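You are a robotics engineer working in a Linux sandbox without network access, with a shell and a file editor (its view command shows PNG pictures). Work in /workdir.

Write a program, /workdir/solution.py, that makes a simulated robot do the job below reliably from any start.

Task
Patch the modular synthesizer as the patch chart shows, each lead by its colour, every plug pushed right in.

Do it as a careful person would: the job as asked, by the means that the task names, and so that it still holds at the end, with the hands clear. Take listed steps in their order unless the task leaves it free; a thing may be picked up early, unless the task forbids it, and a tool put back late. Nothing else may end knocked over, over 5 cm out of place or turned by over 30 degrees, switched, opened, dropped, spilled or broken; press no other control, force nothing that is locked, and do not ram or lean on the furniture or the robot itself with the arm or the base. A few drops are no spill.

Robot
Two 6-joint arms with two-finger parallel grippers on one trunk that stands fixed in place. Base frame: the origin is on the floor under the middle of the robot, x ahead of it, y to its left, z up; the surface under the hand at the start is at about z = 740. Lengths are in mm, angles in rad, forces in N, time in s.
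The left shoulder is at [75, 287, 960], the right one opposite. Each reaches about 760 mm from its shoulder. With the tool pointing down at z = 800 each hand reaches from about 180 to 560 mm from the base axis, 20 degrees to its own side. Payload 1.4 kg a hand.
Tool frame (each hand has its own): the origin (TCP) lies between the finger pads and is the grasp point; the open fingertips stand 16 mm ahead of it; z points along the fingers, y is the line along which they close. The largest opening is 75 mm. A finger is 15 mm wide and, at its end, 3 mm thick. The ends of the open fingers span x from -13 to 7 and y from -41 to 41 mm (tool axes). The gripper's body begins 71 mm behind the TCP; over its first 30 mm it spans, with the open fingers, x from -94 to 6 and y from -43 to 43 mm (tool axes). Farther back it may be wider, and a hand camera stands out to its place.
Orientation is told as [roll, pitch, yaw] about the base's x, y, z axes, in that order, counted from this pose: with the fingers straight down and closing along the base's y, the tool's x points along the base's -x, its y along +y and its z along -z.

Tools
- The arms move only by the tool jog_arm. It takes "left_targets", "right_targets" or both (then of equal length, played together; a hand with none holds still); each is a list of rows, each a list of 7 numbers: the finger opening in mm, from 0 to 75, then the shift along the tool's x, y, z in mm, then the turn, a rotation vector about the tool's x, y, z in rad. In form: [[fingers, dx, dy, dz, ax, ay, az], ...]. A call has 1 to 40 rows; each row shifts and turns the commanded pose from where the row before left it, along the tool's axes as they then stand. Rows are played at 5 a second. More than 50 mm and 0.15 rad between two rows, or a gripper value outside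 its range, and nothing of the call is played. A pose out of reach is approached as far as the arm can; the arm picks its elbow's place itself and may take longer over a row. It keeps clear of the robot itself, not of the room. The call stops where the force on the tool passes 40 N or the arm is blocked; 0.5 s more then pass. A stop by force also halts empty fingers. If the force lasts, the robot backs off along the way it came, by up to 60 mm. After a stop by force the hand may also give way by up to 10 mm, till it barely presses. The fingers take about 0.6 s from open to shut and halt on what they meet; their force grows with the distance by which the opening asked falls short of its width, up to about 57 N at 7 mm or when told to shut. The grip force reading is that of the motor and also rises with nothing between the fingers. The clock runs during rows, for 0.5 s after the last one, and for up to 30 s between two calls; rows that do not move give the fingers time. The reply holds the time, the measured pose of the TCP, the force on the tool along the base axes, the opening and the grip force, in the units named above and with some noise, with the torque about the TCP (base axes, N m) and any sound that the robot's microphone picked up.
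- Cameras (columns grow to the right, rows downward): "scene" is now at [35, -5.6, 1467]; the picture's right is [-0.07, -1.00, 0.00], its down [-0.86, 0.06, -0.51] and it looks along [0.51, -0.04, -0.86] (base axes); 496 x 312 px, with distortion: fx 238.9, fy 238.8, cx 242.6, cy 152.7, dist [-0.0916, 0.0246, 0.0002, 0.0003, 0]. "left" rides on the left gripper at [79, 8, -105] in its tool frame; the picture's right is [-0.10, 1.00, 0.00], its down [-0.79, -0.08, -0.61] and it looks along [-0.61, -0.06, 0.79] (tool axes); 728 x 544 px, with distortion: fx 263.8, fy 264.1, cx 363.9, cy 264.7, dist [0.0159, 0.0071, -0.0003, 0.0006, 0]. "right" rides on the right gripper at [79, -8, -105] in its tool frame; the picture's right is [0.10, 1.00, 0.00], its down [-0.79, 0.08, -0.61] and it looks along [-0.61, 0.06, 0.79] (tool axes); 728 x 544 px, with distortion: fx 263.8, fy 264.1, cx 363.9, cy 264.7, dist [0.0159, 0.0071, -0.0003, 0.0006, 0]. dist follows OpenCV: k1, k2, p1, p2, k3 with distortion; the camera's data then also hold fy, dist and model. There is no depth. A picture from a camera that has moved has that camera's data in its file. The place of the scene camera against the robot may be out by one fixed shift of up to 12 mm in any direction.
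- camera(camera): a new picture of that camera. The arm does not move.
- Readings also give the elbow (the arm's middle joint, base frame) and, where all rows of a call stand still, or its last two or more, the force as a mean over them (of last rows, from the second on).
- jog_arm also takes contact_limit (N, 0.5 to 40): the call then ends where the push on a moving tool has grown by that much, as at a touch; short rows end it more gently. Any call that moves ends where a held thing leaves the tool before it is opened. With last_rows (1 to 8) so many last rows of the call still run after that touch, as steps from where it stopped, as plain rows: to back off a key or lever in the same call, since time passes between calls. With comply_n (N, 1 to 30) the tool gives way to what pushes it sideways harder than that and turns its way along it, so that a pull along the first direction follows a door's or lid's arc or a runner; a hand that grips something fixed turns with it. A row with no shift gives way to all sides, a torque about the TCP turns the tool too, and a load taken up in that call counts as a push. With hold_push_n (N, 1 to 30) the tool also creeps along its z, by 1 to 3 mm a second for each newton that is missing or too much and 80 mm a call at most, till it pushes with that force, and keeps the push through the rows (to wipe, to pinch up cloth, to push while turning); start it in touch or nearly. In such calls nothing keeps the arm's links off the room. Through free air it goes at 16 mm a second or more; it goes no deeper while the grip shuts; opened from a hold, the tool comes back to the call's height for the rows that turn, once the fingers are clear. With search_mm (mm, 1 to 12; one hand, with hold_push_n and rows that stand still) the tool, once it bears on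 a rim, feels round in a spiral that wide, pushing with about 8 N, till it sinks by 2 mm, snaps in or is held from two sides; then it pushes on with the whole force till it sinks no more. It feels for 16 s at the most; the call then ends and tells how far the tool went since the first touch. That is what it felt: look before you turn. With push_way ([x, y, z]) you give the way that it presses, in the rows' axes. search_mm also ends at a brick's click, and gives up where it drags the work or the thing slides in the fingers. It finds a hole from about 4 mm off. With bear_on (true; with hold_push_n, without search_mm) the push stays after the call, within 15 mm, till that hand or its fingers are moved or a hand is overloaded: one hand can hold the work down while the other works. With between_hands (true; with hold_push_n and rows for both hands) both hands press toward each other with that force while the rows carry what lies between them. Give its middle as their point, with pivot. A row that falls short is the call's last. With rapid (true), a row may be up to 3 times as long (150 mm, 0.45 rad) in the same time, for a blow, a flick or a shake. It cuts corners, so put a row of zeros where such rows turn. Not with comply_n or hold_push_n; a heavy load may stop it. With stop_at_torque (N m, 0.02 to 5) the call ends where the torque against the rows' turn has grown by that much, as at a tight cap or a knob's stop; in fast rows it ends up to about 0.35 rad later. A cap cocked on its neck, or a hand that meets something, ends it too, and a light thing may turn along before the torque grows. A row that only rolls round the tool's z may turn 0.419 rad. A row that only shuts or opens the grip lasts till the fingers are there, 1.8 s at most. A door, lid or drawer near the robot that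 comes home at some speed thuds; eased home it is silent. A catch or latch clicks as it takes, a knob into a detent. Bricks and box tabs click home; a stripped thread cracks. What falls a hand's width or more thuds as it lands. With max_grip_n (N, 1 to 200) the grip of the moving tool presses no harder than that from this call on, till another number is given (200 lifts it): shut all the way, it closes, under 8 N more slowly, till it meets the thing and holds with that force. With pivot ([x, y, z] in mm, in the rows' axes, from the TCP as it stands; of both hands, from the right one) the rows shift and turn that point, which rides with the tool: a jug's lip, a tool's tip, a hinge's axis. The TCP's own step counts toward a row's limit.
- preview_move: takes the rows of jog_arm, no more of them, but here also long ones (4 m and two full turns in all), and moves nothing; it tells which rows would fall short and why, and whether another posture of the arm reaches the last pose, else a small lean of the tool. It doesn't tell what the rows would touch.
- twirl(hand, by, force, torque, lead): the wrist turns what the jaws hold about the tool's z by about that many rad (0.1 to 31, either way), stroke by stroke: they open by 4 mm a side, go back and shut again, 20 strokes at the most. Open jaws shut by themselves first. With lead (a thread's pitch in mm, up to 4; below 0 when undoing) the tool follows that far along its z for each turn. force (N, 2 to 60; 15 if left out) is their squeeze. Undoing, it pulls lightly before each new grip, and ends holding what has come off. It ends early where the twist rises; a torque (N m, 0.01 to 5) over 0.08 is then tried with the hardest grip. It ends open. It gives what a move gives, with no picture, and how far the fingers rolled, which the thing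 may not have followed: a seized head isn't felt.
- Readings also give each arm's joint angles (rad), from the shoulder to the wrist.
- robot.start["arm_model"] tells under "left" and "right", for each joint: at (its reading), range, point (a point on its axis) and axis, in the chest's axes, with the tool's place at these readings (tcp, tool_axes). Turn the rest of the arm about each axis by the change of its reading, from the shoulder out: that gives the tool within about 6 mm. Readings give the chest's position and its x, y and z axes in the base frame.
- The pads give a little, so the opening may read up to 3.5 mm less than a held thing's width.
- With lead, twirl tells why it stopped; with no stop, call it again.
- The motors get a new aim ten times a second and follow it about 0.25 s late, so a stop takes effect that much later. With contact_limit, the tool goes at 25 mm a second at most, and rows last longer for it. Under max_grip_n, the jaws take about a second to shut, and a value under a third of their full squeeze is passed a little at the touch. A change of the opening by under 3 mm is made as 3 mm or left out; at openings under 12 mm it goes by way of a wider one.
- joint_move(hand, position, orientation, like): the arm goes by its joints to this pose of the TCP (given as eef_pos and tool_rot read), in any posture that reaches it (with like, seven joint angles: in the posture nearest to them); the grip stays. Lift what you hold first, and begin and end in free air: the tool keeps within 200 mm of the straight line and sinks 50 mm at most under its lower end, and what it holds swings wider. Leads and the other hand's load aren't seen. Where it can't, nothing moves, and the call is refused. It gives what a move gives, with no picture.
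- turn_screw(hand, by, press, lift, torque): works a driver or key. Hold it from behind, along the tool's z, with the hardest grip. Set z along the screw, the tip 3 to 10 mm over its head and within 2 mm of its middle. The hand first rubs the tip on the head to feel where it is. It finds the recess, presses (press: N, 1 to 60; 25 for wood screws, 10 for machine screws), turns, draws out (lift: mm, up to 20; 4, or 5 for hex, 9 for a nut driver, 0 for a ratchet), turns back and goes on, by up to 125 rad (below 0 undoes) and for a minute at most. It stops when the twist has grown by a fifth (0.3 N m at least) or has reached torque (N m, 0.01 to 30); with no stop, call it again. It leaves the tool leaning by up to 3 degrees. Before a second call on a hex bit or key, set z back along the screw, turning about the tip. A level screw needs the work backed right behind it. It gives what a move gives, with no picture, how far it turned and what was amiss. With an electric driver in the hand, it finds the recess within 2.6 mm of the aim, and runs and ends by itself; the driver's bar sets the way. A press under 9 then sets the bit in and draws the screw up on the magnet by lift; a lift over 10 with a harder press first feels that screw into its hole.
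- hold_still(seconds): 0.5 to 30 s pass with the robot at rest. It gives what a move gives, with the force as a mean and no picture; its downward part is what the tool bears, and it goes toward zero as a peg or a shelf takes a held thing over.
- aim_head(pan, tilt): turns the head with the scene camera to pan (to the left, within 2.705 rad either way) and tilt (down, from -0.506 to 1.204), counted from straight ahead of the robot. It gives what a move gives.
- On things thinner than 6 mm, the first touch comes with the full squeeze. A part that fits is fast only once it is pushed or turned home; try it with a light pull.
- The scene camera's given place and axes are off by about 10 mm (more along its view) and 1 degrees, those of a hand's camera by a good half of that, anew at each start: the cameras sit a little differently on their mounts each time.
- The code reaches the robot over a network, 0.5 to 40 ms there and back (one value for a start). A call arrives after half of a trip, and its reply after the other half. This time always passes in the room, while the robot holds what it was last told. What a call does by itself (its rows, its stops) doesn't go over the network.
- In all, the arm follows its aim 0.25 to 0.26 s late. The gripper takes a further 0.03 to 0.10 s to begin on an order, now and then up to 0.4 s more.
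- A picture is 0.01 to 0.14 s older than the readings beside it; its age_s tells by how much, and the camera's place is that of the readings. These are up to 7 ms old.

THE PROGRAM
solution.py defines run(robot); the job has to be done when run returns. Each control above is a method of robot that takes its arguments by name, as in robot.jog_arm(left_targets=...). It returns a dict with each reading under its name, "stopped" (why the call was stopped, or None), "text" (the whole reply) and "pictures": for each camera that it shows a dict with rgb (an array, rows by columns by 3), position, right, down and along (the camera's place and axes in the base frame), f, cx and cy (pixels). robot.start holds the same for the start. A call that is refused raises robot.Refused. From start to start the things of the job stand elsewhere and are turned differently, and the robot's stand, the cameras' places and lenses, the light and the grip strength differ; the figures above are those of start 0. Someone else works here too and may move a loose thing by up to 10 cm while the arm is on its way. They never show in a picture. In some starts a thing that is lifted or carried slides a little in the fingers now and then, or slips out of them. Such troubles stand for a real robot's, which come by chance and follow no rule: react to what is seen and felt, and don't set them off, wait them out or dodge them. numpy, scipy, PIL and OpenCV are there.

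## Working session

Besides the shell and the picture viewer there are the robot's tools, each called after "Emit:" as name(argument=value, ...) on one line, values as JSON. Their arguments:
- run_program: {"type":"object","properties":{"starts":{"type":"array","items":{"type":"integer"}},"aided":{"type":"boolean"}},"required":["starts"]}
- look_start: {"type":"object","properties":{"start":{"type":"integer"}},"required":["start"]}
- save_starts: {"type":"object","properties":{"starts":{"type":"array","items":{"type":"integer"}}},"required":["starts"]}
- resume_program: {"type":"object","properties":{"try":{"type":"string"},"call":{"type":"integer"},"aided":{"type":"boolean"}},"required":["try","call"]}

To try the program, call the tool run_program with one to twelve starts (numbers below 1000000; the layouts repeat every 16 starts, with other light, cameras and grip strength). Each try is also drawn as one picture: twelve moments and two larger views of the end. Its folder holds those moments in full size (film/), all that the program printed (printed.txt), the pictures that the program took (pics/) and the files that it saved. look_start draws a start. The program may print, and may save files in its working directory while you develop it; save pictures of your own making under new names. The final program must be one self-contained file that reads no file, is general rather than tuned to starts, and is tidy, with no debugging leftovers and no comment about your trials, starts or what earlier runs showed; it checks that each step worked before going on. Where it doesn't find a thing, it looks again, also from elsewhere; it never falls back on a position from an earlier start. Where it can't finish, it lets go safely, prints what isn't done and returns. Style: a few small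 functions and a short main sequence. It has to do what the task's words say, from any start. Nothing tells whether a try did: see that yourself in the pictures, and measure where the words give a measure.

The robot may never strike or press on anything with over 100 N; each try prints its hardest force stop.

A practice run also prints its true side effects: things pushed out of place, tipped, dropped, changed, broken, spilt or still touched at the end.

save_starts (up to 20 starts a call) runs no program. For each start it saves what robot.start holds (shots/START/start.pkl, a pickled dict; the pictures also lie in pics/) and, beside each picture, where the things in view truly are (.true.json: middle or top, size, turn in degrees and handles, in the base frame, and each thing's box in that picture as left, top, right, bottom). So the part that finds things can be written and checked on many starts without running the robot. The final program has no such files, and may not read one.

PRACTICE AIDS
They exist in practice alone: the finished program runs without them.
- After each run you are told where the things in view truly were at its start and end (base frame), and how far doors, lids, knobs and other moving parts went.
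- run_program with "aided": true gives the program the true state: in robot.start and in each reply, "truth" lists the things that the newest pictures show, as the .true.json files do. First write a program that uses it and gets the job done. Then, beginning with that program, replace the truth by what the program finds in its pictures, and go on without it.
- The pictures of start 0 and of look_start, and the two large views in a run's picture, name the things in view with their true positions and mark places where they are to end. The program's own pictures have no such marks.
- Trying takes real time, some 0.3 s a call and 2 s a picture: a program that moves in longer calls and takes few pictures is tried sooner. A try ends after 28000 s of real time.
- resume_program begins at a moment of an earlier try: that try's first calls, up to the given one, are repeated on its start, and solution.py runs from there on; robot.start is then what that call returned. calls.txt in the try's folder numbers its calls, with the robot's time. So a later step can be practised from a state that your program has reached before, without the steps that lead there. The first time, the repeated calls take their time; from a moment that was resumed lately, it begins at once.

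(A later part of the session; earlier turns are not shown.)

```bash
cd /workdir && cat src/a_geom.py src/b_world.py src/c_view.py
```

```text
"""Patch the modular synthesizer as its patch chart shows.

Everything is reckoned in the panel's frame: origin in the middle of the panel's top, x toward the knobs,
y to the left, z up. Lengths are in mm.
"""
import functools

import cv2
import numpy as np
from scipy.spatial.transform import Rotation

DOWN = np.diag([-1.0, 1.0, -1.0])
UP = np.array([0.0, 0.0, 1.0])


# ---------------------------------------------------------------- geometry

def unit(v):
    return v / (np.linalg.norm(v, axis=-1, keepdims=True) + 1e-12)


def rot(vector):
    return Rotation.from_rotvec(vector).as_matrix()


def rotvec(R):
    return Rotation.from_matrix(R).as_rotvec()


def euler(axes, *angles):
    return Rotation.from_euler(axes, np.stack(np.broadcast_arrays(*angles), -1)).as_matrix()


def pose(R, place, point=(0, 0, 0)):
    """The pose, or poses, with axes R that bring the own `point` to `place`."""
    p = place - (R @ np.asarray(point, float)[..., None])[..., 0]
    T = np.zeros(p.shape[:-1] + (4, 4))
    T[..., :3, :3], T[..., :3, 3], T[..., 3, 3] = R, p, 1
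    return T


def shifted(T, by):
    return pose(T[..., :3, :3], T[..., :3, 3] + by)


def nudged(T, d):
    return pose(rot(d[:3]) @ T[:3, :3], T[:3, 3] + d[3:])


def between(A, B):
    """The turn and the shift that lead from pose A to pose B."""
    return np.r_[rotvec(B[:3, :3] @ A[:3, :3].T), B[:3, 3] - A[:3, 3]]


def apply(T, points):
    moved = np.atleast_2d(points) @ np.swapaxes(T[..., :3, :3], -1, -2) + T[..., None, :3, 3]
    return moved[..., 0, :] if np.ndim(points) == 1 else moved


def inv(T):
    return np.linalg.inv(T)


def leaning(heading, lean):
    """Tool axes with the fingers leaning from straight down toward `heading`, the camera behind them."""
    return euler('ZY', np.radians(heading), -np.radians(lean)) @ DOWN


def grid(*axes):
    return np.stack(np.meshgrid(*axes, indexing='ij'), -1).reshape(-1, len(axes)).astype(float)


class Linkage:
    """Closed-form kinematics of one arm, in the base frame."""
    UPPER, FORE, BEND, WRIST, TCP = 264.0, 252.25, 0.2402, 74.1, np.array([44.0, 0.0, 166.3])
    LOW = np.array([-2.0, -0.4, 0.58, -1.44, 0.15, -1.98])
    HIGH = np.array([2.0, 1.95, 2.75, 1.44, 2.99, 1.98])

    def __init__(self, side):
        self.foot = np.array([60.1, 300.0 * side, 960.0])

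    def reach_out(self, q):
        """The elbow, the forearm's end and the wrist's centre."""
        fore = q[..., 1] + q[..., 2] - self.BEND
        angles = np.stack([q[..., 1], fore, fore + self.BEND + q[..., 3]], -1)
        lengths = np.array([self.UPPER, self.FORE, self.WRIST])
        out, up = 20 + np.cumsum(lengths * np.sin(angles), -1), np.cumsum(lengths * np.cos(angles), -1)
        return self.foot + np.stack([out * np.cos(q[..., :1]), out * np.sin(q[..., :1]), up], -1)

    def fk(self, q):
        R = euler('ZYX', q[..., 0], q[..., 1:4].sum(-1) - np.pi, np.pi / 2 - q[..., 4]) @ leaning(-np.degrees(q[..., 5]), 0)
        return pose(R, self.reach_out(q)[..., 2, :], -self.TCP)

    def ik(self, T):
        w = apply(T, -self.TCP) - self.foot
        q1 = np.arctan2(w[..., 1], w[..., 0])
        pitch, side, roll = Rotation.from_matrix(euler('ZY', -q1, 0) @ T[..., :3, :3] @ DOWN).as_euler('YXZ').T
        out = np.hypot(w[..., 0], w[..., 1]) - 20 + self.WRIST * np.sin(pitch)
        up = w[..., 2] + self.WRIST * np.cos(pitch)
        cos = (out ** 2 + up ** 2 - self.UPPER ** 2 - self.FORE ** 2) / (2 * self.UPPER * self.FORE)
        bend = np.arccos(np.clip(cos, -1, 1)) - np.maximum(cos - 1, 0)
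        q2 = np.arctan2(out, up) - np.arctan2(self.FORE * np.sin(bend), self.UPPER + self.FORE * np.cos(bend))
        q3 = bend + self.BEND
        return np.stack([q1, q2, q3, pitch + np.pi - q2 - q3, np.pi / 2 - side, -roll], -1)

    def slack(self, q):
        """How far the joints are from their nearest limit; below 0 the pose is out of reach."""
        return np.minimum(q - self.LOW, self.HIGH - q).min(-1)

    def slopes(self, q, point):
        """How the tool's `point` moves with each joint."""
        return (apply(self.fk(q + 1e-5 * np.eye(6)), point) - apply(self.fk(q), point)).T / 1e-5


def tool_reading(reply, hand):
    return pose(euler('xyz', *reply[hand + '_tool_rot']) @ DOWN, np.array(reply[hand + '_eef_pos']))


# ---------------------------------------------------------------- the synthesizer, the plugs and the gripper

PANEL_HEIGHT, TABLE = 790.0, -50.0
JACKS = np.array([(x, 160 - 80 * module + y, 0.6) for module in range(5)
                  for x, y in ((-39.25, 20), (-39.25, -20), (-1.25, 0))])
CHART = {'red': (0, 5), 'yellow': (1, 8), 'blue': (4, 11), 'green': (10, 12), 'pink': (7, 14)}
RADIUS, SLEEVE, PIN = 5.5, 13.0, 27.0    # a plug's radius; from its sleeve's middle to the sleeve's end and the pin's tip
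HOLD = np.array([-1.0, 0.0, 13.0])       # where a plug is gripped, in the tool's frame
BEHIND = 1.0                             # how far that is behind the sleeve's middle

# Obstacles are boxes, from their lowest to their highest corner: table, case, knobs, chart, tape recorder.
FIXTURES = [((-2000, -2000, -500), (2000, 2000, TABLE)), ((-68, -215, -99), (68, 215, 2)),
            ((24, -190, -99), (44, 190, 13)), ((200, -350, -99), (400, 350, 300)), ((-150, 480, -99), (400, 900, 80))]

# Sections through a finger: z, x of its back, thickness at the front and at the back.
FINGER = [(16, -8, 3, 3), (-10, -30, 8, 9), (-38, -60, 19, 27), (-50, -95, 23, 33), (-70, -95, 23, 33)]
HOUSING = [((-94, 6), (-50, 50), (-88, -70)), ((-79, -9), (-35, 35), (-200, -88)),
           ((-9, 73), (-12, 12), (-128, -116)), ((73, 97), (-22, 22), (-128, -102))]


def gripper_blocks(gap):
    """The gripper as blocks of eight corners in the tool's frame; the camera and its stalk come last."""
    sections = np.array([[(6, 0, z), (6, front, z), (x, 0, z), (x, back, z)] for z, x, front, back in FINGER], float)
    finger = np.concatenate([sections[:-1], sections[1:]], 1) + [0, gap / 2, 0]
    return np.concatenate([finger, finger * [1, -1, 1], [grid(*box) for box in HOUSING]])


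@functools.lru_cache()
def gripper_points(gap):
    u = grid(*[np.linspace(0, 1, 4)] * 3)[:, None]
    weights = np.where(grid(*[(0, 1)] * 3), u, 1 - u).prod(-1)
    return (weights @ gripper_blocks(gap)).reshape(-1, 3)


def distance(points, boxes):
    """How far the points are outside the nearest box."""
    x, y, z = np.moveaxis(points, -1, 0).astype(np.float32, order='C')
    nearest = np.inf
    for (x0, y0, z0), (x1, y1, z1) in np.float32(boxes):
        across = np.maximum(np.maximum(x0 - x, x - x1), np.maximum(y0 - y, y - y1))
        nearest = np.minimum(nearest, np.maximum(across, np.maximum(z0 - z, z - z1)))
    return nearest


def clearance(T, gap, boxes):
    """The room that the gripper has at the poses T. Its fingertips may touch."""
    points = gripper_points(gap)
    return (distance(apply(T, points), boxes) + np.clip(points[:, 2] - 6, 0, None)).min(-1)


# ---------------------------------------------------------------- pictures and the panel in them

def camera_pose(picture):
    u, _, vt = np.linalg.svd(np.array([picture['right'], picture['down'], picture['along']]).T)
    return pose(u @ vt, np.array(picture['position']))


class View:
    """A picture, the pose T of its camera and a mask of what the robot itself doesn't hide."""

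    def __init__(self, picture, T):
        self.T, self.K = T, np.array([[picture['f'], 0, picture['cx']], [0, picture['fy'], picture['cy']], [0, 0, 1]])
        source = cv2.initUndistortRectifyMap(self.K, np.array(picture['dist']), None, self.K, picture['rgb'].shape[1::-1], cv2.CV_32F)
        smooth = cv2.GaussianBlur(picture['rgb'].astype(np.float32), (0, 0), 0.6)
        self.image = cv2.remap(smooth, *source, cv2.INTER_LINEAR, borderMode=cv2.BORDER_REPLICATE)
        self.log = np.log(self.image + 8)
        self.tint = self.log[..., ::2] - self.log[..., 1:2]
        self.free = cv2.remap(np.ones_like(source[0]), *source, cv2.INTER_NEAREST)

    def project(self, points, T=None):
        P = (self.K @ inv(self.T if T is None else T)[:3]).astype(points.dtype)
        u, v, w = P[:, :3] @ points.reshape(-1, 3).T + P[:, 3:]
        return np.stack([u, v] / np.maximum(w, 1), -1).reshape(points.shape[:-1] + (2,))

    def slopes(self, points, T):
        """Where the points are seen, and how that changes as the camera turns and shifts."""
        at = self.project(points, T)
        return at, np.stack([self.project(points, nudged(T, d)) - at for d in 1e-4 * np.eye(6)], -1) / 1e-4

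    def cover(self, blocks):
        """A mask that is 0 where these convex sets of points show."""
        mask = np.ones_like(self.free)
        for block in blocks:
            block = block[apply(inv(self.T), block)[:, 2] > 5]
            if len(block):
                cv2.fillConvexPoly(mask, cv2.convexHull(self.project(block).clip(-9000, 9000).round().astype(np.int32)), 0)
        return mask

    def layers(self, image):
        """The image for points above the panel, and for those below it, which the synthesizer's case may hide."""
        return np.dstack([image, image * self.cover([grid(np.linspace(-66, 66, 12), np.linspace(-215, 215, 40), [0])])])

    def read(self, layers, points):
        values = sample(layers, self.project(points))
        return np.where(points[..., 2] < -2, values[..., 1], values[..., 0])


def sample(image, pixels):
    values = cv2.remap(image, pixels.reshape(-1, *pixels.shape[-2:]).astype(np.float32), None, cv2.INTER_LINEAR)
    return values.reshape(pixels.shape[:-1] + image.shape[2:])


def find_panel(view):
    """The panel's pose in the base frame by its pattern of light and dark modules, and how well that fits."""
    cell, cheek, modules = 4.0, (70, 45, 30), [(170, 155, 140), (150, 150, 155), (60, 75, 105), (55, 55, 60)]
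    pattern = np.full((40, 108, 3), cheek, np.float32)
    pattern[36:] = 150, 115, 70
    for i, shade in enumerate((0, 2, 1, 3, 0)):
        pattern[4:36, 4 + 20 * i:24 + 20 * i] = modules[shade]
    ground = grid(np.arange(100, 850, cell), np.arange(-800, 800, cell), [0]).reshape(-1, 400, 3)
    best = (-1, None)
    for yaw in np.radians(np.arange(-75, 76, 2.5)):
        frame = pose(rot(yaw * UP), PANEL_HEIGHT * UP)
        above = sample(view.log, view.project(apply(frame, ground)))
        _, fit, _, (col, row) = cv2.minMaxLoc(cv2.matchTemplate(above, np.log(pattern + 8), cv2.TM_CCOEFF_NORMED))
        if fit > best[0]:
            best = fit, pose(frame[:3, :3], apply(frame, ground[row, col] + cell * np.array([19.5, 53.5, 0])))
    return best


def panel_edges():
    """Points on the panel's edges, the way to their brighter side and the colour channel that shows it."""
    rows = [(x, y, 0, 0, side, 0, 0) for y, side in ((120, 1), (40, -1), (-40, 1), (-120, -1)) for x in range(-61, 62, 5)]
    for y in grid((160, 0, -160), range(-35, 36, 5)).sum(1):
        rows += [(-64.25, y, -0.7, 1, 0, 0, 2), (65.1, y, 0.7, -1, 0, 0, 2)]
    rows = np.array(rows)
    return rows[:, :3], rows[:, 3:6], rows[:, 6].astype(int)


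EDGE_AT, EDGE_SIDE, EDGE_CHANNEL = panel_edges()


def edge_profiles(view, T, reach):
    """The rise in brightness across each edge point, by half pixels; how the points move; which are in view."""
    at, slopes = view.slopes(EDGE_AT, T)
    along = unit(view.project(EDGE_AT + np.cross(EDGE_SIDE, 0.5 * UP), T) - at)
    across = along[:, ::-1] * [-1, 1]
    across *= np.sign(((view.project(EDGE_AT + 0.5 * EDGE_SIDE, T) - at) * across).sum(1, keepdims=True))
    line = at[:, None] + np.arange(-reach - 2, reach + 2.1, 0.5)[:, None] * across[:, None]
    profile = sum(sample(view.log, line + k * along[:, None]) for k in (-1.5, 0, 1.5)) / 3
    light = np.exp(profile[np.arange(len(at)), :, EDGE_CHANNEL])
    rise = 2 * (light[:, 6:-2] - light[:, 2:-6]) / (light[:, 8:] + light[:, :-8])
    seen = (sample(view.free, line) > 0.9) & (apply(inv(T), EDGE_AT)[:, 2:] > 30)
    seen = seen[:, 8:] & seen[:, :-8]
    return rise * seen, np.einsum('ij,ijk->ik', across, slopes), seen[:, 2 * reach]


def hole_centres(view, T):
    """The jacks whose holes show, and the holes' pixels."""
    offsets = grid(np.linspace(-4, 4, 33), np.linspace(-4, 4, 33), [0])
    radius = np.linalg.norm(offsets, axis=1)
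    pixels = view.project(JACKS[:, None] + offsets, T)
    light = sample(view.image, pixels).max(-1)
    rim, dark = np.percentile(light[:, radius > 3], 25, axis=1), light[:, radius < 2.5].min(1)
    size = np.linalg.svd(pixels[:, [32, -33]] - pixels[:, :1], compute_uv=False)[:, 1]
    shows = (sample(view.free, pixels) > 0.9).all(1) & (dark < 0.7 * rim) & (rim - dark > 8) & (size > 3.5)
    weight = (np.clip((dark + rim)[:, None] / 2 - light, 0, None) * (radius < 3.8))[shows, :, None]
    return JACKS[shows], (pixels[shows] * weight).sum(1) / weight.sum(1)


def climb(score, spread, rounds, count):
    """The offset from zero with the best score, by ever narrower random draws."""
    draw = np.random.default_rng(0)
    mean, cov = np.zeros(len(spread)), np.diag(np.square(spread))
    for step in range(rounds):
        tries = draw.multivariate_normal(mean, cov, count)
        best = tries[np.argsort(-score(tries, step))[:count // 12]]
        mean, cov = best.mean(0), 1.25 * np.cov(best.T) + 0.1 * cov
    return mean


def fit_camera(view, spread):
    """The camera's pose by the panel's edges and holes and its covariance, or None if the panel isn't there."""
    rise, slopes, _ = edge_profiles(view, view.T, 70)
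    maps = [cv2.GaussianBlur(np.clip(rise - 0.08, 0, 0.3), (0, 1), blur) for blur in np.geomspace(20, 3, 12)]

    def score(tries, step):
        return maps[step][np.arange(len(rise)), np.clip(np.rint(2 * tries @ slopes.T).astype(int) + 140, 0, 280)].sum(1)

    T = nudged(view.T, climb(score, spread, 12, 800))
    for reach in (8, 5, 4, 3, 2, 2):
        rise, slopes, seen = edge_profiles(view, T, reach + 1)
        peak = np.argmax(rise[:, 2:-2], 1) + 2
        a, b, c = (rise[np.arange(len(peak)), peak + i] for i in (-1, 0, 1))
        edge = (b > 0.15) & (b >= a) & (b >= c) & (a > 0) & (c > 0)
        jacks, holes = hole_centres(view, T) if reach <= 3 else (JACKS[:0], np.zeros((0, 2)))
        at, hole_slopes = view.slopes(jacks, T)
        A = np.vstack([slopes[edge], hole_slopes.reshape(-1, 6)])
        off = np.r_[((peak + 0.5 * (a - c) / np.minimum(a - 2 * b + c, -1e-6)) / 2 - reach - 1)[edge], (holes - at).ravel()]
        worth, d = np.r_[np.ones(edge.sum()), np.full(holes.size, 8)], np.zeros(6)
        for _ in range(5):
            weight = worth / (1 + ((off - A @ d) / (0.25 * reach)) ** 2) ** 2
            firmness = A.T @ (A * weight[:, None]) + np.diag(spread ** -2.0)
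            d = np.linalg.solve(firmness, A.T @ (weight * off) - between(view.T, T) / spread ** 2)
        T = nudged(T, d)
    fits = (np.abs(off - A @ d) < 0.8)[:edge.sum()].sum()
    view.fit = fits, seen.sum(), len(jacks)
    return (T, inv(firmness)) if fits > max(40, 0.6 * seen.sum()) else None
```

```bash
cd /workdir && cat src/d_plug.py src/e_arm.py
```

```text
# ---------------------------------------------------------------- plugs in the pictures

# Colours as (log red/green, log blue/green): the leads, and the wood, panel and wall behind them.
TINTS = {'red': (1.15, -0.17), 'yellow': (0.24, -1.4), 'blue': (-0.42, 0.55), 'green': (-0.75, -0.65), 'pink': (0.68, 0.3)}
BACKDROPS = [(0.22, -0.33), (0.08, -0.08), (-0.2, 0.25), (0.38, 0.1), (0.55, -0.45)]


def colour_map(view, colour):
    """How much each pixel is of the lead's colour, from -1 to 1."""
    red, blue = cv2.split(view.tint)

    def share(back_red, back_blue):
        way = TINTS[colour][0] - back_red, TINTS[colour][1] - back_blue
        return ((red - back_red) * way[0] + (blue - back_blue) * way[1]) / (way[0] ** 2 + way[1] ** 2 + 1e-3)

    core = np.all([share(*other) > 0.45 for other in BACKDROPS + [t for name, t in TINTS.items() if name != colour]], 0)
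    away = cv2.distanceTransform((~core).astype(np.uint8), cv2.DIST_L2, 5)
    weight, *around = (cv2.GaussianBlur(np.float32(away > 2.5) * part, (0, 0), 2) for part in (1, red, blue))
    rim = np.clip((share(*(around / (weight + 1e-6))) - 0.45) / 0.3, -1, 1)
    return view.layers(np.where(away > 2.5, -1, np.where(weight < 0.01, 1, rim)).astype(np.float32))


# Points on a plug's outline (along it, across it, toward its rim), the way out there, and the part: side, end, tail.
OUTLINE = np.array([(s, (5.2 + s / 55) * side, 0, 0, side, 0, 0) for s in (-11, -6, -1, 4, 8, 11.5) for side in (-1, 1)]
                   + [(SLEEVE, t, np.sqrt(27.5 - t * t), 1, 0, 0, 1) for t in (-3.4, -2, -0.7, 0.7, 2, 3.4)]
                   + [(s, (5.4 + s / 7.2) * side, 0, 0, side, 0, 2) for s in (-16, -19, -22, -25) for side in (-1, 1)])


def agreement(view, colours, middles, axes):
    """How well each outline point lies on an edge of the colour, for plugs with these middles and axes."""
    ray = middles - view.T[:3, 3]
    across = unit(np.cross(axes, ray))
    rim = np.cross(across, axes) * -np.sign((axes * ray).sum(-1, keepdims=True))
    pixel = np.linalg.norm(ray[0]) / view.K[0, 0]
    probes = OUTLINE[:, None, :3] + OUTLINE[:, None, 3:6] * np.array([[-pixel], [pixel], [-2.4], [3]])
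    values = view.read(colours, np.float32(middles)[:, None] + np.float32(probes.reshape(-1, 3)) @ np.float32(np.stack([axes, across, rim], 1)))
    return values.reshape(len(ray), -1, 4) @ [0.25, -0.25, 0.25, -0.25]


def plug_frame(axis):
    """Axes with z along the plug and x as far upward as can be."""
    y = unit(np.cross(axis, UP + [1e-3, 0, 0]))
    return np.stack([np.cross(y, axis), y, axis], -1)


class Plug:
    """A plug by its sleeve's middle and its axis toward the pin; `scores` tell how well each sight shows it."""

    def __init__(self, middle, axis, scores=()):
        self.middle, self.axis, self.scores = middle, axis, np.array(scores)

    def moved(self, T):
        return Plug(apply(T, self.middle), T[..., :3, :3] @ self.axis, self.scores)

    def along(self, mm):
        return self.middle + np.multiply.outer(mm, self.axis)

    def lies(self):
        return self.middle[2] < TABLE + 2 * RADIUS and abs(self.axis[2]) < 0.25

    def score(self):
        """Off the table it takes two sights to place a plug."""
        return np.sort(np.r_[0, self.scores])[-1 if self.lies() else -2]

    def refit(self, sights, spread=(3, 3, 3, 0.25, 0.25), lying=1):
        """The plug near this one that fits best in the sights, pairs of a view and its colour map. The spread is in
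        depth, across and along the plug as the last sight shows it, then in tilt, the first two ways."""
        across = unit(np.cross(self.axis, self.middle - sights[-1][0].T[:3, 3]))
        frame = np.array([np.cross(across, self.axis), across, self.axis])

        def vary(d):
            return self.middle + d[:, :3] @ frame, unit(self.axis + d[:, 3:] @ frame[:2])

        def score(d, _):
            middles, axes = vary(d)
            height, tilt = middles[:, 2] - TABLE - RADIUS, np.abs(axes[:, 2])
            unlikely = 0.02 * np.minimum(np.abs(height), 6) + 0.4 * np.minimum(tilt, 0.3) + 0.1 * np.maximum(-1.5 - height, 0)
            fit = sum(agreement(*sight, middles, axes).mean(1) for sight in sights)
            return fit - lying * unlikely - 0.005 * ((d / spread) ** 2).sum(1)

        middles, axes = vary(climb(score, spread, 9, 240)[None])
        agree = np.array([agreement(*sight, middles, axes)[0] for sight in sights])
        parts = np.sort([agree[:, OUTLINE[:, 6] == part].mean(1) for part in range(3)], 0)
        return Plug(middles[0], axes[0], (parts[0] + parts[1]) / 2)


def sights_of(views, colour):
    return [(view, colour_map(view, colour)) for view in views]


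def plug_near(spot, sights):
    """The plug that fits best around this spot, whichever way it points."""
    draw = np.random.default_rng(0)
    axes = unit(draw.normal(size=(1500, 3)) * [1, 1, 0.1 if spot[2] < TABLE + 2 * RADIUS else 1])
    middles = spot + axes * draw.uniform(-12, 12, (1500, 1)) + draw.normal(size=(1500, 3)) * [1.2, 1.2, 0.5]
    best = np.argmax(sum(agreement(*sight, middles, axes).mean(1) for sight in sights))
    fits = [Plug(middles[best], sign * axes[best]).refit(sights) for sign in (1, -1)]
    return max(fits, key=lambda fit: fit.scores.sum())


def stands_out(plug, sights):
    """False if what looks like a plug is only a part of some larger thing of its colour."""
    view, colours = sights[np.argmax(plug.scores)]
    around = plug.middle + grid(range(-44, 45, 2), range(-44, 45, 2), [0])
    return not plug.lies() or (view.read(colours, around[None]) > 0).mean() < 0.27


def in_line(plug, other, sights):
    """True if the sight that shows the plug best shows the other one at the same spot."""
    best = np.argmax(plug.scores)
    eye = sights[best][0].T[:3, 3]
    return other.scores[best] > 0.4 and np.linalg.norm(np.cross(unit(plug.middle - eye), other.along([-8, 0, 8]) - eye), axis=1).min() < 8


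def find_plugs(sights, allowed):
    """The plugs that the sights show in places that are `allowed`, the best first."""
    space = np.float32(grid(np.arange(TABLE + RADIUS, 40, 5), np.arange(-340, 190, 4), np.arange(-440, 340, 4))[:, [1, 2, 0]])
    widths = [np.zeros(len(space))]
    for view, colours in sights:
        thick = view.layers(cv2.distanceTransform(np.uint8(colours[..., 0] > 0), cv2.DIST_L2, 5))
        radius = view.read(thick, space.reshape(-1, 195, 3)).ravel() * ((space - view.T[:3, 3]) @ view.T[:3, 2]) / view.K[0, 0]
        widths.append(np.minimum(radius, 3 * RADIUS - 1.5 * radius))
    second, first = np.sort(widths, 0)[-2:]
    width = np.where(space[:, 2] > TABLE + RADIUS, second * (space[:, 0] < 70), np.maximum(0.9 * first, 1.1 * second))
    crowding = cv2.blur(np.float32(width > 3.2).reshape(17, -1, 195)[0], (23, 23)).ravel()
    space, rank, plugs = space[width > 3.2], (width * (1 - np.tile(crowding, 17)) ** 2)[width > 3.2], []
    left = (distance(space, FIXTURES[:2]) > 2) & allowed(space)
    while left.any() and len(plugs) < 10:
        spot = space[np.argmax(rank * left)]
        plugs.append(plug_near(spot, sights))
        left &= np.linalg.norm(space[:, None] - np.vstack([spot, plugs[-1].along([-16, -8, 0, 8])]), axis=-1).min(1) > 11
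    plugs.sort(key=lambda plug: np.maximum(plug.scores, 0).sum(), reverse=True)
    plugs = [plug for i, plug in enumerate(plugs) if plug.score() > 0.45 and allowed(plug.middle) and stands_out(plug, sights)
             and not any(in_line(plug, better, sights) for better in plugs[:i])]
    return sorted(plugs, key=Plug.score, reverse=True)


# ---------------------------------------------------------------- the arms

class Arm:
    """One arm. From its camera's pictures of the panel it learns its own errors: the offsets of its six joints,
    the turn and shift of its camera on the mount, and the turn and shift of the panel."""
    DOUBT = np.r_[0.015, 0.02, 0.025, 0.04, 0.04, 0.04, [0.012] * 3, [4] * 3, 0.03, 15, 15, 4]
    FRICTION = np.array([3, 13, 7, 7, 4, 4]) / 1000    # how far the joints trail their aim, rad
    PARKED = np.array([0.9, -0.25, 1.9, 1.2, np.pi / 2, 0])
    STIFFNESS = np.array([80, 80, 80, 10, 10, 10]) * 1000    # N mm / rad

    def __init__(self, robot, hand):
        self.robot, self.hand, self.side = robot, hand, 1 if hand == 'left' else -1
        self.linkage = Linkage(self.side)
        self.parked = self.PARKED * [self.side, 1, 1, 1, 1, 1]
        self.reply, self.gap = robot.start, 75
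        self.joints = self.aim = self.linkage.ik(tool_reading(self.reply, hand))
        self.given_mount = inv(tool_reading(self.reply, hand)) @ camera_pose(self.reply['pictures'][hand])
        self.given_panel = pose(np.eye(3), PANEL_HEIGHT * UP)
        self.errors, self.cov, self.sag = np.zeros(16), np.diag(self.DOUBT ** 2), np.zeros(6)

    def panel(self, errors=None):
        errors = self.errors if errors is None else errors
        return self.given_panel @ pose(rot(errors[12] * UP), errors[13:])

    def mount(self, errors=None):
        errors = self.errors if errors is None else errors
        return self.given_mount @ pose(rot(errors[6:9]), errors[9:12])

    def tool(self, joints=None, errors=None):
        errors = self.errors if errors is None else errors
        return inv(self.panel(errors)) @ self.linkage.fk((self.joints if joints is None else joints) + errors[:6])

    def solve(self, T):
        return self.linkage.ik(self.panel() @ T) - self.errors[:6]

    def slack(self, T):
        return self.linkage.slack(self.solve(T))

    def at(self, point):
        return apply(self.tool(), point)

    def width(self):
        return self.reply[self.hand + '_finger_gap']

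    def learn(self, residual, noise):
        """A Kalman step that brings residual(errors) toward zero."""
        errors = self.errors
        for _ in range(3):
            off = residual(errors)
            slopes = np.stack([off - residual(errors + d) for d in 1e-5 * np.eye(16)], 1) / 1e-5
            gain = self.cov @ slopes.T @ inv(slopes @ self.cov @ slopes.T + noise)
            errors = self.errors + gain @ (off + slopes @ (errors - self.errors))
        self.errors, self.cov = errors, self.cov - gain @ slopes @ self.cov

    def look(self):
        """A view from the hand's camera, placed by the panel where that shows."""
        picture = self.robot.camera(camera=self.hand)['pictures'][self.hand]
        self.joints = self.linkage.ik(camera_pose(picture) @ inv(self.given_mount))

        def camera(errors):
            return self.tool(None, errors) @ self.mount(errors)

        view = View(picture, camera(self.errors))
        view.free *= cv2.erode(view.cover(apply(self.tool(), gripper_blocks(self.width())[:10])), None)
        slopes = np.stack([between(view.T, camera(self.errors + d)) for d in 1e-5 * np.eye(16)], 1) / 1e-5
        wobble = np.diag(np.repeat([0.004, 0.8], 3) ** 2)
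        doubt = slopes @ self.cov @ slopes.T + wobble
        fit = fit_camera(view, 1.5 * np.sqrt(np.diag(doubt)))
        view.placed = False
        if fit:
            off = between(view.T, fit[0])
            view.off, view.chi = off, off @ inv(doubt + fit[1]) @ off
            view.placed = view.chi < 60
        if view.placed:
            view.T = fit[0]
            self.learn(lambda errors: between(camera(errors), view.T), fit[1] + wobble)
        return view

    def rows(self, path):
        poses = self.linkage.fk(np.vstack([self.aim, path]))
        steps = inv(poses[:-1]) @ poses[1:]
        return np.c_[np.full(len(path), self.gap), steps[:, :3, 3], rotvec(steps[:, :3, :3])]

    def play(self, path, gap=None):
        """Send the aim along a path of joint angles, a row to each unless it is too far. True if nothing stopped it."""
        self.gap = self.gap if gap is None else gap
        parts = (np.linalg.norm(self.rows(path)[:, 1:].reshape(-1, 2, 3), axis=2) / (46, 0.138)).max(1).astype(int) + 1
        path = np.concatenate([np.linspace(a, b, n + 1)[1:] for a, b, n in zip([self.aim, *path], path, parts)])
        for part in np.array_split(path, len(path) // 40 + 1):
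            self.reply = self.robot.jog_arm(**{self.hand + '_targets': self.rows(part).tolist()})
            self.joints, self.aim = self.linkage.ik(tool_reading(self.reply, self.hand)), part[-1]
            if self.reply['stopped'] or 'out of reach' in self.reply['text']:
                self.aim = self.joints
                return False
        return True

    def grip(self, gap):
        return self.play([self.aim] * 5, gap)

    def sweep(self, corners, pace, gap=None):
        """Play a path through these joint angles at about `pace` mm a row, easing in and out."""
        corners = np.vstack([self.aim, np.clip(corners, self.linkage.LOW - 0.04, self.linkage.HIGH + 0.04)])
        cost = np.r_[0, np.cumsum(np.linalg.norm(np.diff(corners, axis=0) * [500, 500, 400, 350, 350, 300], axis=1))] + 1e-9
        t = np.linspace(0, 1, int(1.3 * cost[-1] / pace) + 3)[1:]
        at = cost[-1] * (0.5 * t + 0.5 * t * t * (3 - 2 * t))
        return self.play(np.stack([np.interp(at, cost, angles) for angles in corners.T], 1), gap)

    def line(self, goal, start=None):
        """Poses on the way to the goal: the grip goes straight while the joints turn the tool evenly."""
        start = self.tool() if start is None else start
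        turns = self.tool(np.linspace(self.solve(start), self.solve(goal), 25))[:, :3, :3]
        return pose(turns, np.linspace(apply(start, HOLD), apply(goal, HOLD), 25), HOLD)

    def travel(self, goal, boxes, room, pace=35, gap=None):
        """Go to the goal, rising on the way as far as it takes to keep `room` from the boxes."""
        way, lifts = self.line(goal), np.arange(0, 200, 10)
        rooms = np.array([clearance(shifted(way, lift * UP), 40, boxes) for lift in lifts])
        need = lifts[np.argmax(rooms >= np.minimum(room, rooms.max(0) - 5), 0)]
        need = np.minimum(np.maximum.accumulate(need), np.maximum.accumulate(need[::-1])[::-1])
        poses = np.concatenate([shifted(way[0], np.outer(np.linspace(0, need[0], 6), UP)),
                                shifted(way, np.outer(need, UP)),
                                shifted(way[-1], np.outer(np.linspace(need[-1], 0, 6), UP))])
        return self.sweep(self.solve(poses[1:]) + self.sag, pace, gap)

    def nudge(self, goal, pace=5, gap=None):
        """A short straight move with allowance for the joints' friction."""
        target, before = self.solve(goal), self.joints
        ahead = self.sag + self.FRICTION * np.clip((target - before) / 0.006, -1, 1)
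        way = self.solve(self.line(goal)[4::5])
        return self.sweep(way + ahead, pace, gap)

    def settle(self, goal, point, tolerance, tries=6):
        """Bring the tool's `point` to within the tolerance of its place at the goal, in free air."""
        for _ in range(tries):
            if np.linalg.norm((apply(goal, point) - self.at(point)) / tolerance) < 1:
                return True
            before = self.joints
            self.nudge(goal)
            lag, moved = self.aim - self.joints, self.joints - before
            self.sag = self.sag + 0.5 * (np.abs(moved) > 0.003) * (lag - self.FRICTION * np.sign(moved) - self.sag)
            self.sag = np.clip(self.sag, lag - 1.2 * self.FRICTION, lag + 1.2 * self.FRICTION)
        return False

    def press(self, poses, point, forces):
        """Follow the poses, a row to each, while the tool's `point` bears on what it touches with these forces."""
        way = self.solve(poses)
        ahead = self.sag + 0.7 * self.FRICTION * np.clip(np.diff(way, axis=0, prepend=way[:1]) / 0.002, -1, 1)
        return self.play(way + ahead + forces @ self.panel()[:3, :3].T @ self.linkage.slopes(way[0], point) / self.STIFFNESS)

    def strain(self, poses, gap, boxes):
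        """How much the poses lack, roughly in mm, of comfortable room and reach."""
        lack = 100 * np.maximum(0.1 - self.slack(poses), 0)
        lack[lack < 40] += np.maximum(8 - clearance(poses[lack < 40], gap, boxes), 0)
        return lack

    def viewpoint(self, target, boxes, turn=0, slant=25, far=280, roll=0):
        """The tool pose that shows the target above the fingertips: as near as can be to the wished slant from straight
        down, turn from the arm's own direction (toward its other side), distance and roll of the camera."""
        foot = apply(inv(self.panel()), self.linkage.foot)
        outward = np.degrees(np.arctan2(*(target - foot)[1::-1]))
        change = grid(range(-45, 46, 15), range(-30, 31, 10), range(-40, 121, 40))
        turns, slants, fars = (change + [turn, slant, far]).T
        R = leaning(outward - self.side * turns, slants - 15) @ rot(np.radians(roll) * np.array([-0.26, 0, 0.97]))
        poses = pose(R, target, self.mount()[:3, 3] + np.outer(fars, [-0.26, 0, 0.97]))
        cost = np.abs(change) @ [1, 1.5, 0.3] + 1000 * (self.slack(poses) < 0.05) + 2000 * (clearance(poses, 75, boxes) < 45)
        return poses[np.argmin(cost)]
```

```bash
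cd /workdir && cat src/f_bench.py src/g_moves.py
```

```text
# ---------------------------------------------------------------- looking around

def seated(jack):
    return Plug(JACKS[jack] + SLEEVE * UP, -UP)


def is_seated(sights, jack):
    plug = seated(jack).refit(sights, (0.1, 1.5, 3, 0.002, 0.03), 0)
    note('seated?', jack, plug.middle - seated(jack).middle, plug.scores)
    return plug.scores.max() > 0.5 and np.linalg.norm((plug.middle - seated(jack).middle) / (3, 3, 2.2)) < 1


class Bench:
    """The two arms, of which one at a time is out; the jacks that hold a plug; the latest views of the table;
    and the places where a closer look showed no plug."""
    CALIBRATION = [(40, 0, 30, 300, 0), (80, 30, 35, 260, 0), (-40, 10, 60, 260, 0), (120, -20, 50, 220, 0),
                   (80, 0, 15, 250, 60), (80, 0, 15, 250, -60)]

    def __init__(self, robot):
        self.robot, self.filled, self.views, self.misses = robot, set(), [], []
        self.arms = Arm(robot, 'left'), Arm(robot, 'right')
        self.out = None

    def boxes(self, cords=False):
        """The obstacles; with `cords`, also the room that the loops over the panel take up."""
        low, high = ((-20, -50, 0), (120, 50, 100)) if cords else ((-7, -7, 0), (7, 7, 45))
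        return FIXTURES + [(JACKS[jack] + low, JACKS[jack] + high) for jack in self.filled]

    def park(self):
        if self.out:
            self.out.travel(self.out.tool(self.out.parked), self.boxes(True), 40, 60, 75)
        self.out = None

    def go(self, arm, goal, room=40, pace=60, gap=None, cords=False):
        if arm is not self.out:
            self.park()
        self.out = arm
        return arm.travel(goal, self.boxes(cords), room, pace, gap)

    def view(self, arm, target, *how):
        self.go(arm, arm.viewpoint(np.array(target, float), self.boxes(True), *how), gap=75, cords=True)
        return arm.look()

    def calibrate(self):
        """Find the panel with the head's camera and let each arm learn its errors from it. True if that worked."""
        for arm in self.arms:
            arm.sweep([arm.parked], 60, 75)
        for pan in (0, 0.5, -0.5):
            self.robot.aim_head(pan=pan, tilt=0.95)
            picture = self.robot.camera(camera='scene')['pictures']['scene']
            fit, panel = find_panel(View(picture, camera_pose(picture)))
            if fit > 0.6 and all(self.calibrate_arm(arm, panel) for arm in self.arms):
                return True
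        return False

    def calibrate_arm(self, arm, panel):
        arm.given_panel = panel
        return sum(self.view(arm, (-20, y * arm.side, 0), *how).placed for y, *how in self.CALIBRATION) >= 4

    def survey(self, x, y, turn=0, slant=30, far=310):
        """A view of this place on the table; by the arm that is out, unless it is far on the other side."""
        aside = apply(self.arms[0].panel(), np.array([x, y, 0]))[1]
        arm = max(self.arms, key=lambda arm: arm.side * aside + 240 * (arm is self.out))
        view = self.view(arm, (x, y, TABLE / 2), turn, slant, far)
        self.views = self.views[-3:] + [view]
        return view

    def loose(self, sights, colour, beyond=-np.inf):
        """The plugs of this colour that the sights show, bar those in a jack and those beyond their lead's length."""
        mates = JACKS[list(self.filled & set(CHART[colour]))]

        def allowed(points):
            misses, reach = (np.linalg.norm(points[..., None, :] - np.reshape(to, (-1, 3)), axis=-1) for to in (self.misses, mates))
            return ((misses < 15).sum(-1) < 2) & (reach < 310).all(-1) & (points[..., 0] > beyond)

        standing = [mate + grid((-6, 6), (-6, 6), (-1, 40)) for mate in mates]
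        plugs = find_plugs([(view, colours * view.cover(standing)[..., None]) for view, colours in sights], allowed)
        return [plug for plug in plugs if plug.score() > plugs[0].score() - 0.2]

    def search(self, colour, places, least=1):
        """Look at place after place, at `least` so many, till a loose plug of this colour shows well."""
        sights, plugs = [], []
        for place in places:
            sights += sights_of([self.survey(*place)], colour)
            plugs = self.loose(sights[-4:], colour) if len(sights) >= least else []
            note('found', *plugs)
            if plugs and plugs[0].score() > 0.68 - 0.03 * len(sights):
                break
        return plugs, sights[-4:]

    def clutter(self, points):
        """How much lies on the table at these points, from 0 to 1."""
        amounts = np.zeros(points.shape[:-1])
        for view in self.views:
            odd = np.linalg.norm((view.tint - np.float32([0.27, -0.4])) / np.float32([0.25, 0.4]), axis=-1) > 1
            seen = view.read(view.layers((2 * np.float32(odd) - 1) * view.free), points)
            amounts = np.where(seen != 0, seen, amounts)
        return (amounts + 1) / 2


# ---------------------------------------------------------------- choosing how to hold a plug

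PITCH = 60                        # degrees between the fingers and a plug that is taken from the table for plugging in
PITCHES = (36, 44, 52, PITCH, 68)    # all such angles at which a plug can be plugged in


def in_hand(pitch):
    """A plug in the tool's frame, at this angle to the fingers."""
    axis = np.array([np.sin(np.radians(pitch)), 0, np.cos(np.radians(pitch))])
    return Plug(HOLD + BEHIND * axis, axis)


def hand_axes(held):
    """In the tool's frame: the way the fingers point across the held plug, the way they close, the plug's axis."""
    ahead = unit(UP - held.axis[2] * held.axis)
    return ahead, np.cross(held.axis, ahead), held.axis


def seating(bench, arm, held, jack):
    """The best tool pose that stands the held plug's tip on the jack, and its strain."""
    ahead, across, axis = hand_axes(held)
    poses = pose(euler('Z', np.radians(np.arange(-120, 121, 6))) @ [ahead, -across, -axis], JACKS[jack], held.along(PIN))
    strain = arm.strain(shifted(poses, (SLEEVE - PIN) * UP), 22, bench.boxes())
    strain += 5 * np.abs(arm.solve(poses)[:, 4] - np.pi / 2) ** 2
    return poses[np.argmin(strain)], strain.min()


def grasp_pose(plug, pitch, roll=0, skew=0):
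    turn = euler('ZXY', np.radians(roll), np.radians(skew), -np.radians(pitch))
    return pose(plug_frame(plug.axis) @ turn, plug.along(-BEHIND), HOLD)


def backed(T, mm):
    return T @ pose(np.eye(3), -mm * UP)


def choose_grasp(bench, plugs, jack):
    """The cost, the arm, the plug, the grasp's pitch, roll and skew, and whether that grasp does for the jack."""
    options = []
    for arm in bench.arms:
        seat = [seating(bench, arm, in_hand(pitch), jack)[1] for pitch in PITCHES]
        for plug in plugs:
            rolls = range(-24, 25, 8) if plug.lies() else range(-180, 180, 15)
            angles = grid([*PITCHES, 78, 90, 105, 120, 132], rolls, [-40, -20, 0, 20, 40, 140, 160, 180, 200, 220])
            pitch, roll, skew = angles.T
            poses = grasp_pose(plug, pitch, roll, skew)
            strain = arm.strain(poses, 26, bench.boxes())
            strain[strain < 30] += arm.strain(backed(poses[strain < 30], 45), 26, bench.boxes()) / 2
            onward = np.interp(pitch, PITCHES, seat, right=99)
            direct = (np.abs(skew) < 30) & (strain < 10.5) & (onward < 8)
            beside = plug.along(np.arange(-16, 9, 4))[:, None] + np.outer([-15, -12, -9, 9, 12, 15], plug_frame(plug.axis)[:, 1])
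            cost = strain + 20 * plug.lies() * bench.clutter(beside).mean() + 20 * max(0.7 - plug.score(), 0) + 3 * (arm is not bench.out)
            cost += np.abs(roll) * np.hypot(*plug.axis[:2]) / 8 + 20 * np.sin(np.radians(skew)) ** 2
            detour = 14 + np.abs(pitch - 85) / 15 + np.where(skew > 90, 14, min(seat[PITCHES.index(PITCH)], 14))
            cost += np.where(direct, onward + np.abs(pitch - PITCH) / 6 + 5 * (pitch > PITCH), detour)
            best = np.argmin(cost)
            options.append((cost[best], arm, plug, angles[best], direct[best]))
    return min(options, key=lambda option: option[0])


def choose_rest(bench, arm, held, jack, anchor):
    """The tool pose that lays the held plug on a bare spot in front, so turned that it can be taken for the jack;
    and the pose in which this hand can then grip it anew, if it can. The lead runs to `anchor`."""
    x, y, heading = grid(range(-225, -119, 15), range(-260, 261, 20), range(0, 360, 15)).T
    spots, turns = np.c_[x, y, np.full(len(x), TABLE + RADIUS)], euler('Z', np.radians(heading))
    away = np.linalg.norm(spots[:, :2] - anchor[:2], axis=1)
    bend = 1 - (turns[:, :2, 0] * (spots - anchor)[:, :2]).sum(1) / away
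    cost = np.maximum(away - 180, 0) / 3 + np.linalg.norm(spots - arm.at(HOLD), axis=1) / 40 + 6 * bend + np.maximum(-200 - x, 0) / 6
    near = np.argsort(cost)[:2000]
    spots, turns, heading, cost = spots[near], turns[near], heading[near], cost[near]
    ahead, across, axis = hand_axes(held)
    poses = pose(turns @ [axis, across, -ahead], spots, held.middle)
    grasps = pose(leaning(heading + 180, PITCH - 90), spots, in_hand(PITCH).middle)
    onward = {each: each.strain(grasps, 26, bench.boxes()) + seating(bench, each, in_hand(PITCH), jack)[1] for each in bench.arms}
    in_place = (onward[arm] < 12) & (held.axis[0] > 0)
    cost += np.where(in_place, onward[arm], 15 + np.minimum(np.minimum(*onward.values()), 30))
    cost += 3 * arm.strain(poses, 26, bench.boxes())
    cost += 60 * bench.clutter(apply(pose(turns, spots), grid(range(-24, 25, 4), range(-16, 17, 4), [-3]))).mean(1)
    cost += 30 * bench.clutter(apply(pose(turns, spots), grid(range(-120, -24, 8), range(-32, 33, 8), [-3]))).mean(1)
    best = np.argmin(cost)
    note('rest', cost[best], held.moved(poses[best]), in_place[best], onward[arm][best])
    return poses[best], grasps[best] if in_place[best] else None


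# ---------------------------------------------------------------- moving plugs

def holds(arm):
    return 7.5 < arm.width() < 12


def let_go(arm, gap=26):
    arm.grip(gap)
    arm.nudge(backed(arm.tool(), 70), 12)


def pick(bench, arm, plug, angles, colour, sights):
    """Look at the plug from close by and grip it. True if it is in the fingers."""
    gap = 26 + 30 * abs(np.sin(np.radians(angles[2])))
    if not bench.go(arm, backed(grasp_pose(plug, *angles), 45), 30, gap=60):
        return False
    sights = [(view, 0.3 * colours) for view, colours in sights] + sights_of([arm.look()], colour)
    seen = plug_near(plug.middle, sights)
    note('close', seen)
    if seen.scores[-1] < 0.45 or seen.axis @ plug.axis < 0.85:
        bench.misses.append(plug.middle)
        return False
    goal = grasp_pose(seen, *angles)
    goal = shifted(goal, 2.5 * goal[:3, :3] @ hand_axes(in_hand(angles[0]))[0])
    arm.nudge(backed(goal, 22), 10, gap)
    arm.settle(backed(goal, 16), HOLD, (2, 2, 4), 3)
    arm.nudge(goal, 4)
    note('down', seen.moved(inv(arm.tool())))
    arm.grip(0)
    note('gap', arm.width())
    if not holds(arm):
        let_go(arm, gap)
    return holds(arm)


def lift(arm):
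    arm.nudge(shifted(arm.tool(), 45 * UP), 12)
    return holds(arm)


def hoist(bench, arm, y):
    """Raise the gripped plug till its lead hangs clear of the others, and bring it to the front, at this y."""
    foot = apply(inv(arm.panel()), arm.linkage.foot)
    x0, y0, _ = arm.at(HOLD)
    for place, pace in (((x0, y0, 230), 25), ((-170, y, 230), 35)):
        way = np.subtract(place, foot) * [1, 1, 0]
        reach = np.clip(np.linalg.norm(way), 330, 600)
        goal = pose(leaning(np.degrees(np.arctan2(way[1], way[0])), 70), foot * [1, 1, 0] + unit(way) * reach + place[2] * UP, HOLD)
        if not (bench.go(arm, goal, 30, pace) and holds(arm)):
            return False
        dev_scene(bench, arm)
    return True


def regrip(bench, arm, held, jack, anchor):
    """Lay the plug on the table and grip it anew as the jack needs, or leave it there for that. True if it is held."""
    rest, grasp = choose_rest(bench, arm, held, jack, anchor)
    if not bench.go(arm, shifted(rest, 20 * UP), 30, 30):
        return False
    arm.nudge(shifted(rest, -3 * UP), 5)
    if grasp is not None:
        arm.grip(15)
        arm.nudge(shifted(grasp, -2.5 * UP), 15)
        dev_look(arm)
        arm.grip(0)
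        note('regrip gap', arm.width())
    return grasp is not None and holds(arm) and lift(arm)


def measure_held(arm, held, colour):
    """The held plug in the tool's frame, as the hand's camera sees it against the panel."""
    view = arm.look()
    expected = held.moved(view.T @ inv(arm.mount()))
    seen = expected.refit(sights_of([view], colour), (0.05, 1.5, 4, 0.002, 0.06), 0)
    return seen.moved(inv(arm.tool()))


def find_hole(arm, goal, tip, start, end):
    """Set the pin down at `start` from the goal and draw it lightly to `end`. True if the hole has caught it."""
    arm.settle(shifted(goal, start + 6 * UP), tip, (1, 1, 3), 3)
    arm.nudge(shifted(goal, start - UP), 2.5)
    arm.press(shifted(goal, [start - UP] * 3), tip, np.outer([2, 4, 4], -UP))
    trail, way = [arm.at(tip)], unit(end - start)
    note('  landed', dev_rel(arm, goal, tip))
    for stretch in np.linspace(start, end, 13)[1:].reshape(4, 3, 3):
        pull = 3 * unit((apply(goal, tip) + stretch[-1] + 8 * way - trail[-1]) * [1, 1, 0])
        arm.press(shifted(goal, stretch - UP), tip, pull - 4 * UP)
        note('  drag', dev_rel(arm, goal, tip))
        trail.append(arm.at(tip))
        sunk = max(point[2] for point in trail) - trail[-1][2]
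        if sunk > 1.5 or sunk > 0.7 and len(trail) > 2 and (trail[-1] - trail[-2]) @ way < 1:
            return True
    return (trail[-1] - trail[-3]) @ way < 2


def push_home(arm, goal, tip, jack):
    """Push the plug down, rocking it a little so that it doesn't jam, till it snaps in. True if it has."""
    ahead, across = unit(goal[:3, 2] * [1, 1, 0]), goal[:3, 1]
    newtons = np.r_[7, 10, np.linspace(12, 23, 16), 19, 15, 11, 7, 3, 1]
    rows = np.arange(len(newtons))
    rocking = np.outer(0.06 * np.sin(rows * np.pi / 3), across) + np.outer(0.035 * np.sin(rows * np.pi / 4.5), ahead)
    turns = rot(rocking * (rows <= 18)[:, None]) @ goal[:3, :3]
    for attempt in range(3):
        place = arm.at(tip)
        depths = np.linspace(0, place[2] - seated(jack).along(PIN)[2], 9)[np.minimum(rows, 8)]
        mark_push(arm, goal, tip, jack)
        arm.press(pose(turns, place - np.outer(depths, UP), tip), tip, np.outer(newtons, -UP))
        depth = JACKS[jack][2] - arm.at(tip)[2]
        note('push', attempt, dev_rel(arm, goal, tip), 57.3 * between(goal, arm.tool())[:3] @ np.array([ahead, across, UP]).T)
        if 'snap' in arm.reply['text']:
            return True
        if depth < 4:
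            break
        dev_look(arm)
        if attempt:
            arm.grip(15)
            arm.grip(0)
    return depth > 7


def insert(bench, arm, held, colour, jack):
    """Plug the held plug into the jack. True once it is pushed in."""
    goal = seating(bench, arm, held, jack)[0]
    ways_in = shifted(goal, np.array([(-120, 0, 30), (-95, 0, 45), (-70, 0, 60), (0, 0, 60)]))
    bench.go(arm, ways_in[np.argmax(np.minimum(arm.slack(ways_in), 0))], 35, 35)
    bench.go(arm, shifted(goal, 16 * UP), 40, 20)
    for side, reach in ((0, 6), (2, 7), (-2, 7), (0, 10)):
        if not holds(arm):
            return False
        held = measure_held(arm, held, colour)
        (goal, strain), tip = seating(bench, arm, held, jack), held.along(PIN)
        note('held', held, 'strain', strain)
        if strain > 14:
            return False
        ahead, across, _ = hand_axes(held) @ goal[:3, :3].T
        if find_hole(arm, goal, tip, side * across - reach * ahead, side * across + reach * ahead) and push_home(arm, goal, tip, jack):
            return True
        arm.nudge(pose(goal[:3, :3], np.r_[arm.at(tip)[:2], 16], tip), 8)
    return False


def move_plug(bench, plugs, sights, colour, jack):
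    """Take one of the plugs a step nearer the jack: into it, or else to where it can be gripped for that."""
    cost, arm, plug, angles, direct = choose_grasp(bench, plugs, jack)
    note('grasp', cost, arm.hand, plug, angles, direct)
    if cost > 80 or not pick(bench, arm, plug, angles, colour, sights):
        return
    held, anchor = in_hand(angles[0] + 180 * (angles[2] > 90)), JACKS[CHART[colour][0]]
    loose = not bench.filled & set(CHART[colour])
    if lift(arm) and (not loose or hoist(bench, arm, JACKS[jack][1])) and (direct or regrip(bench, arm, held, jack, anchor)):
        held = held if direct else in_hand(PITCH)
        if insert(bench, arm, held, colour, jack):
            let_go(arm, 22)
            if is_seated(sights_of([arm.look()], colour), jack):
                bench.filled.add(jack)
            return
        if holds(arm):
            regrip(bench, arm, held, jack, anchor)
    let_go(arm)


def fetch_from_behind(bench):
    """Bring out the leads that lie behind the synthesizer while no plug stands in the way."""
    for _ in range(6):
        bench.survey(-160, 0)
        views = [bench.survey(130, 0), bench.survey(130, -140)]
        for colour in CHART:
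            sights = sights_of(views, colour)
            plugs = bench.loose(sights, colour, 66)
            if plugs:
                move_plug(bench, plugs, sights, colour, CHART[colour][0])
                break
        else:
            return


def fill(bench, colour, jack):
    """Find a loose plug of the colour and plug it into the jack. True if that worked."""
    mates = bench.filled & set(CHART[colour])
    y = JACKS[min(mates or [jack])][1]
    places = [(-80, y - 20, -20, 40, 280), (-80, y - 20, 25, 25, 280)] * len(mates) + [(-150, 0), (-130, -200), (-140, 200), (100, y)]
    for _ in range(4):
        mark(bench, colour, jack)
        plugs, sights = bench.search(colour, places, 1 + len(mates))
        if plugs:
            move_plug(bench, plugs, sights, colour, jack)
        if jack in bench.filled:
            return True
    return False
```

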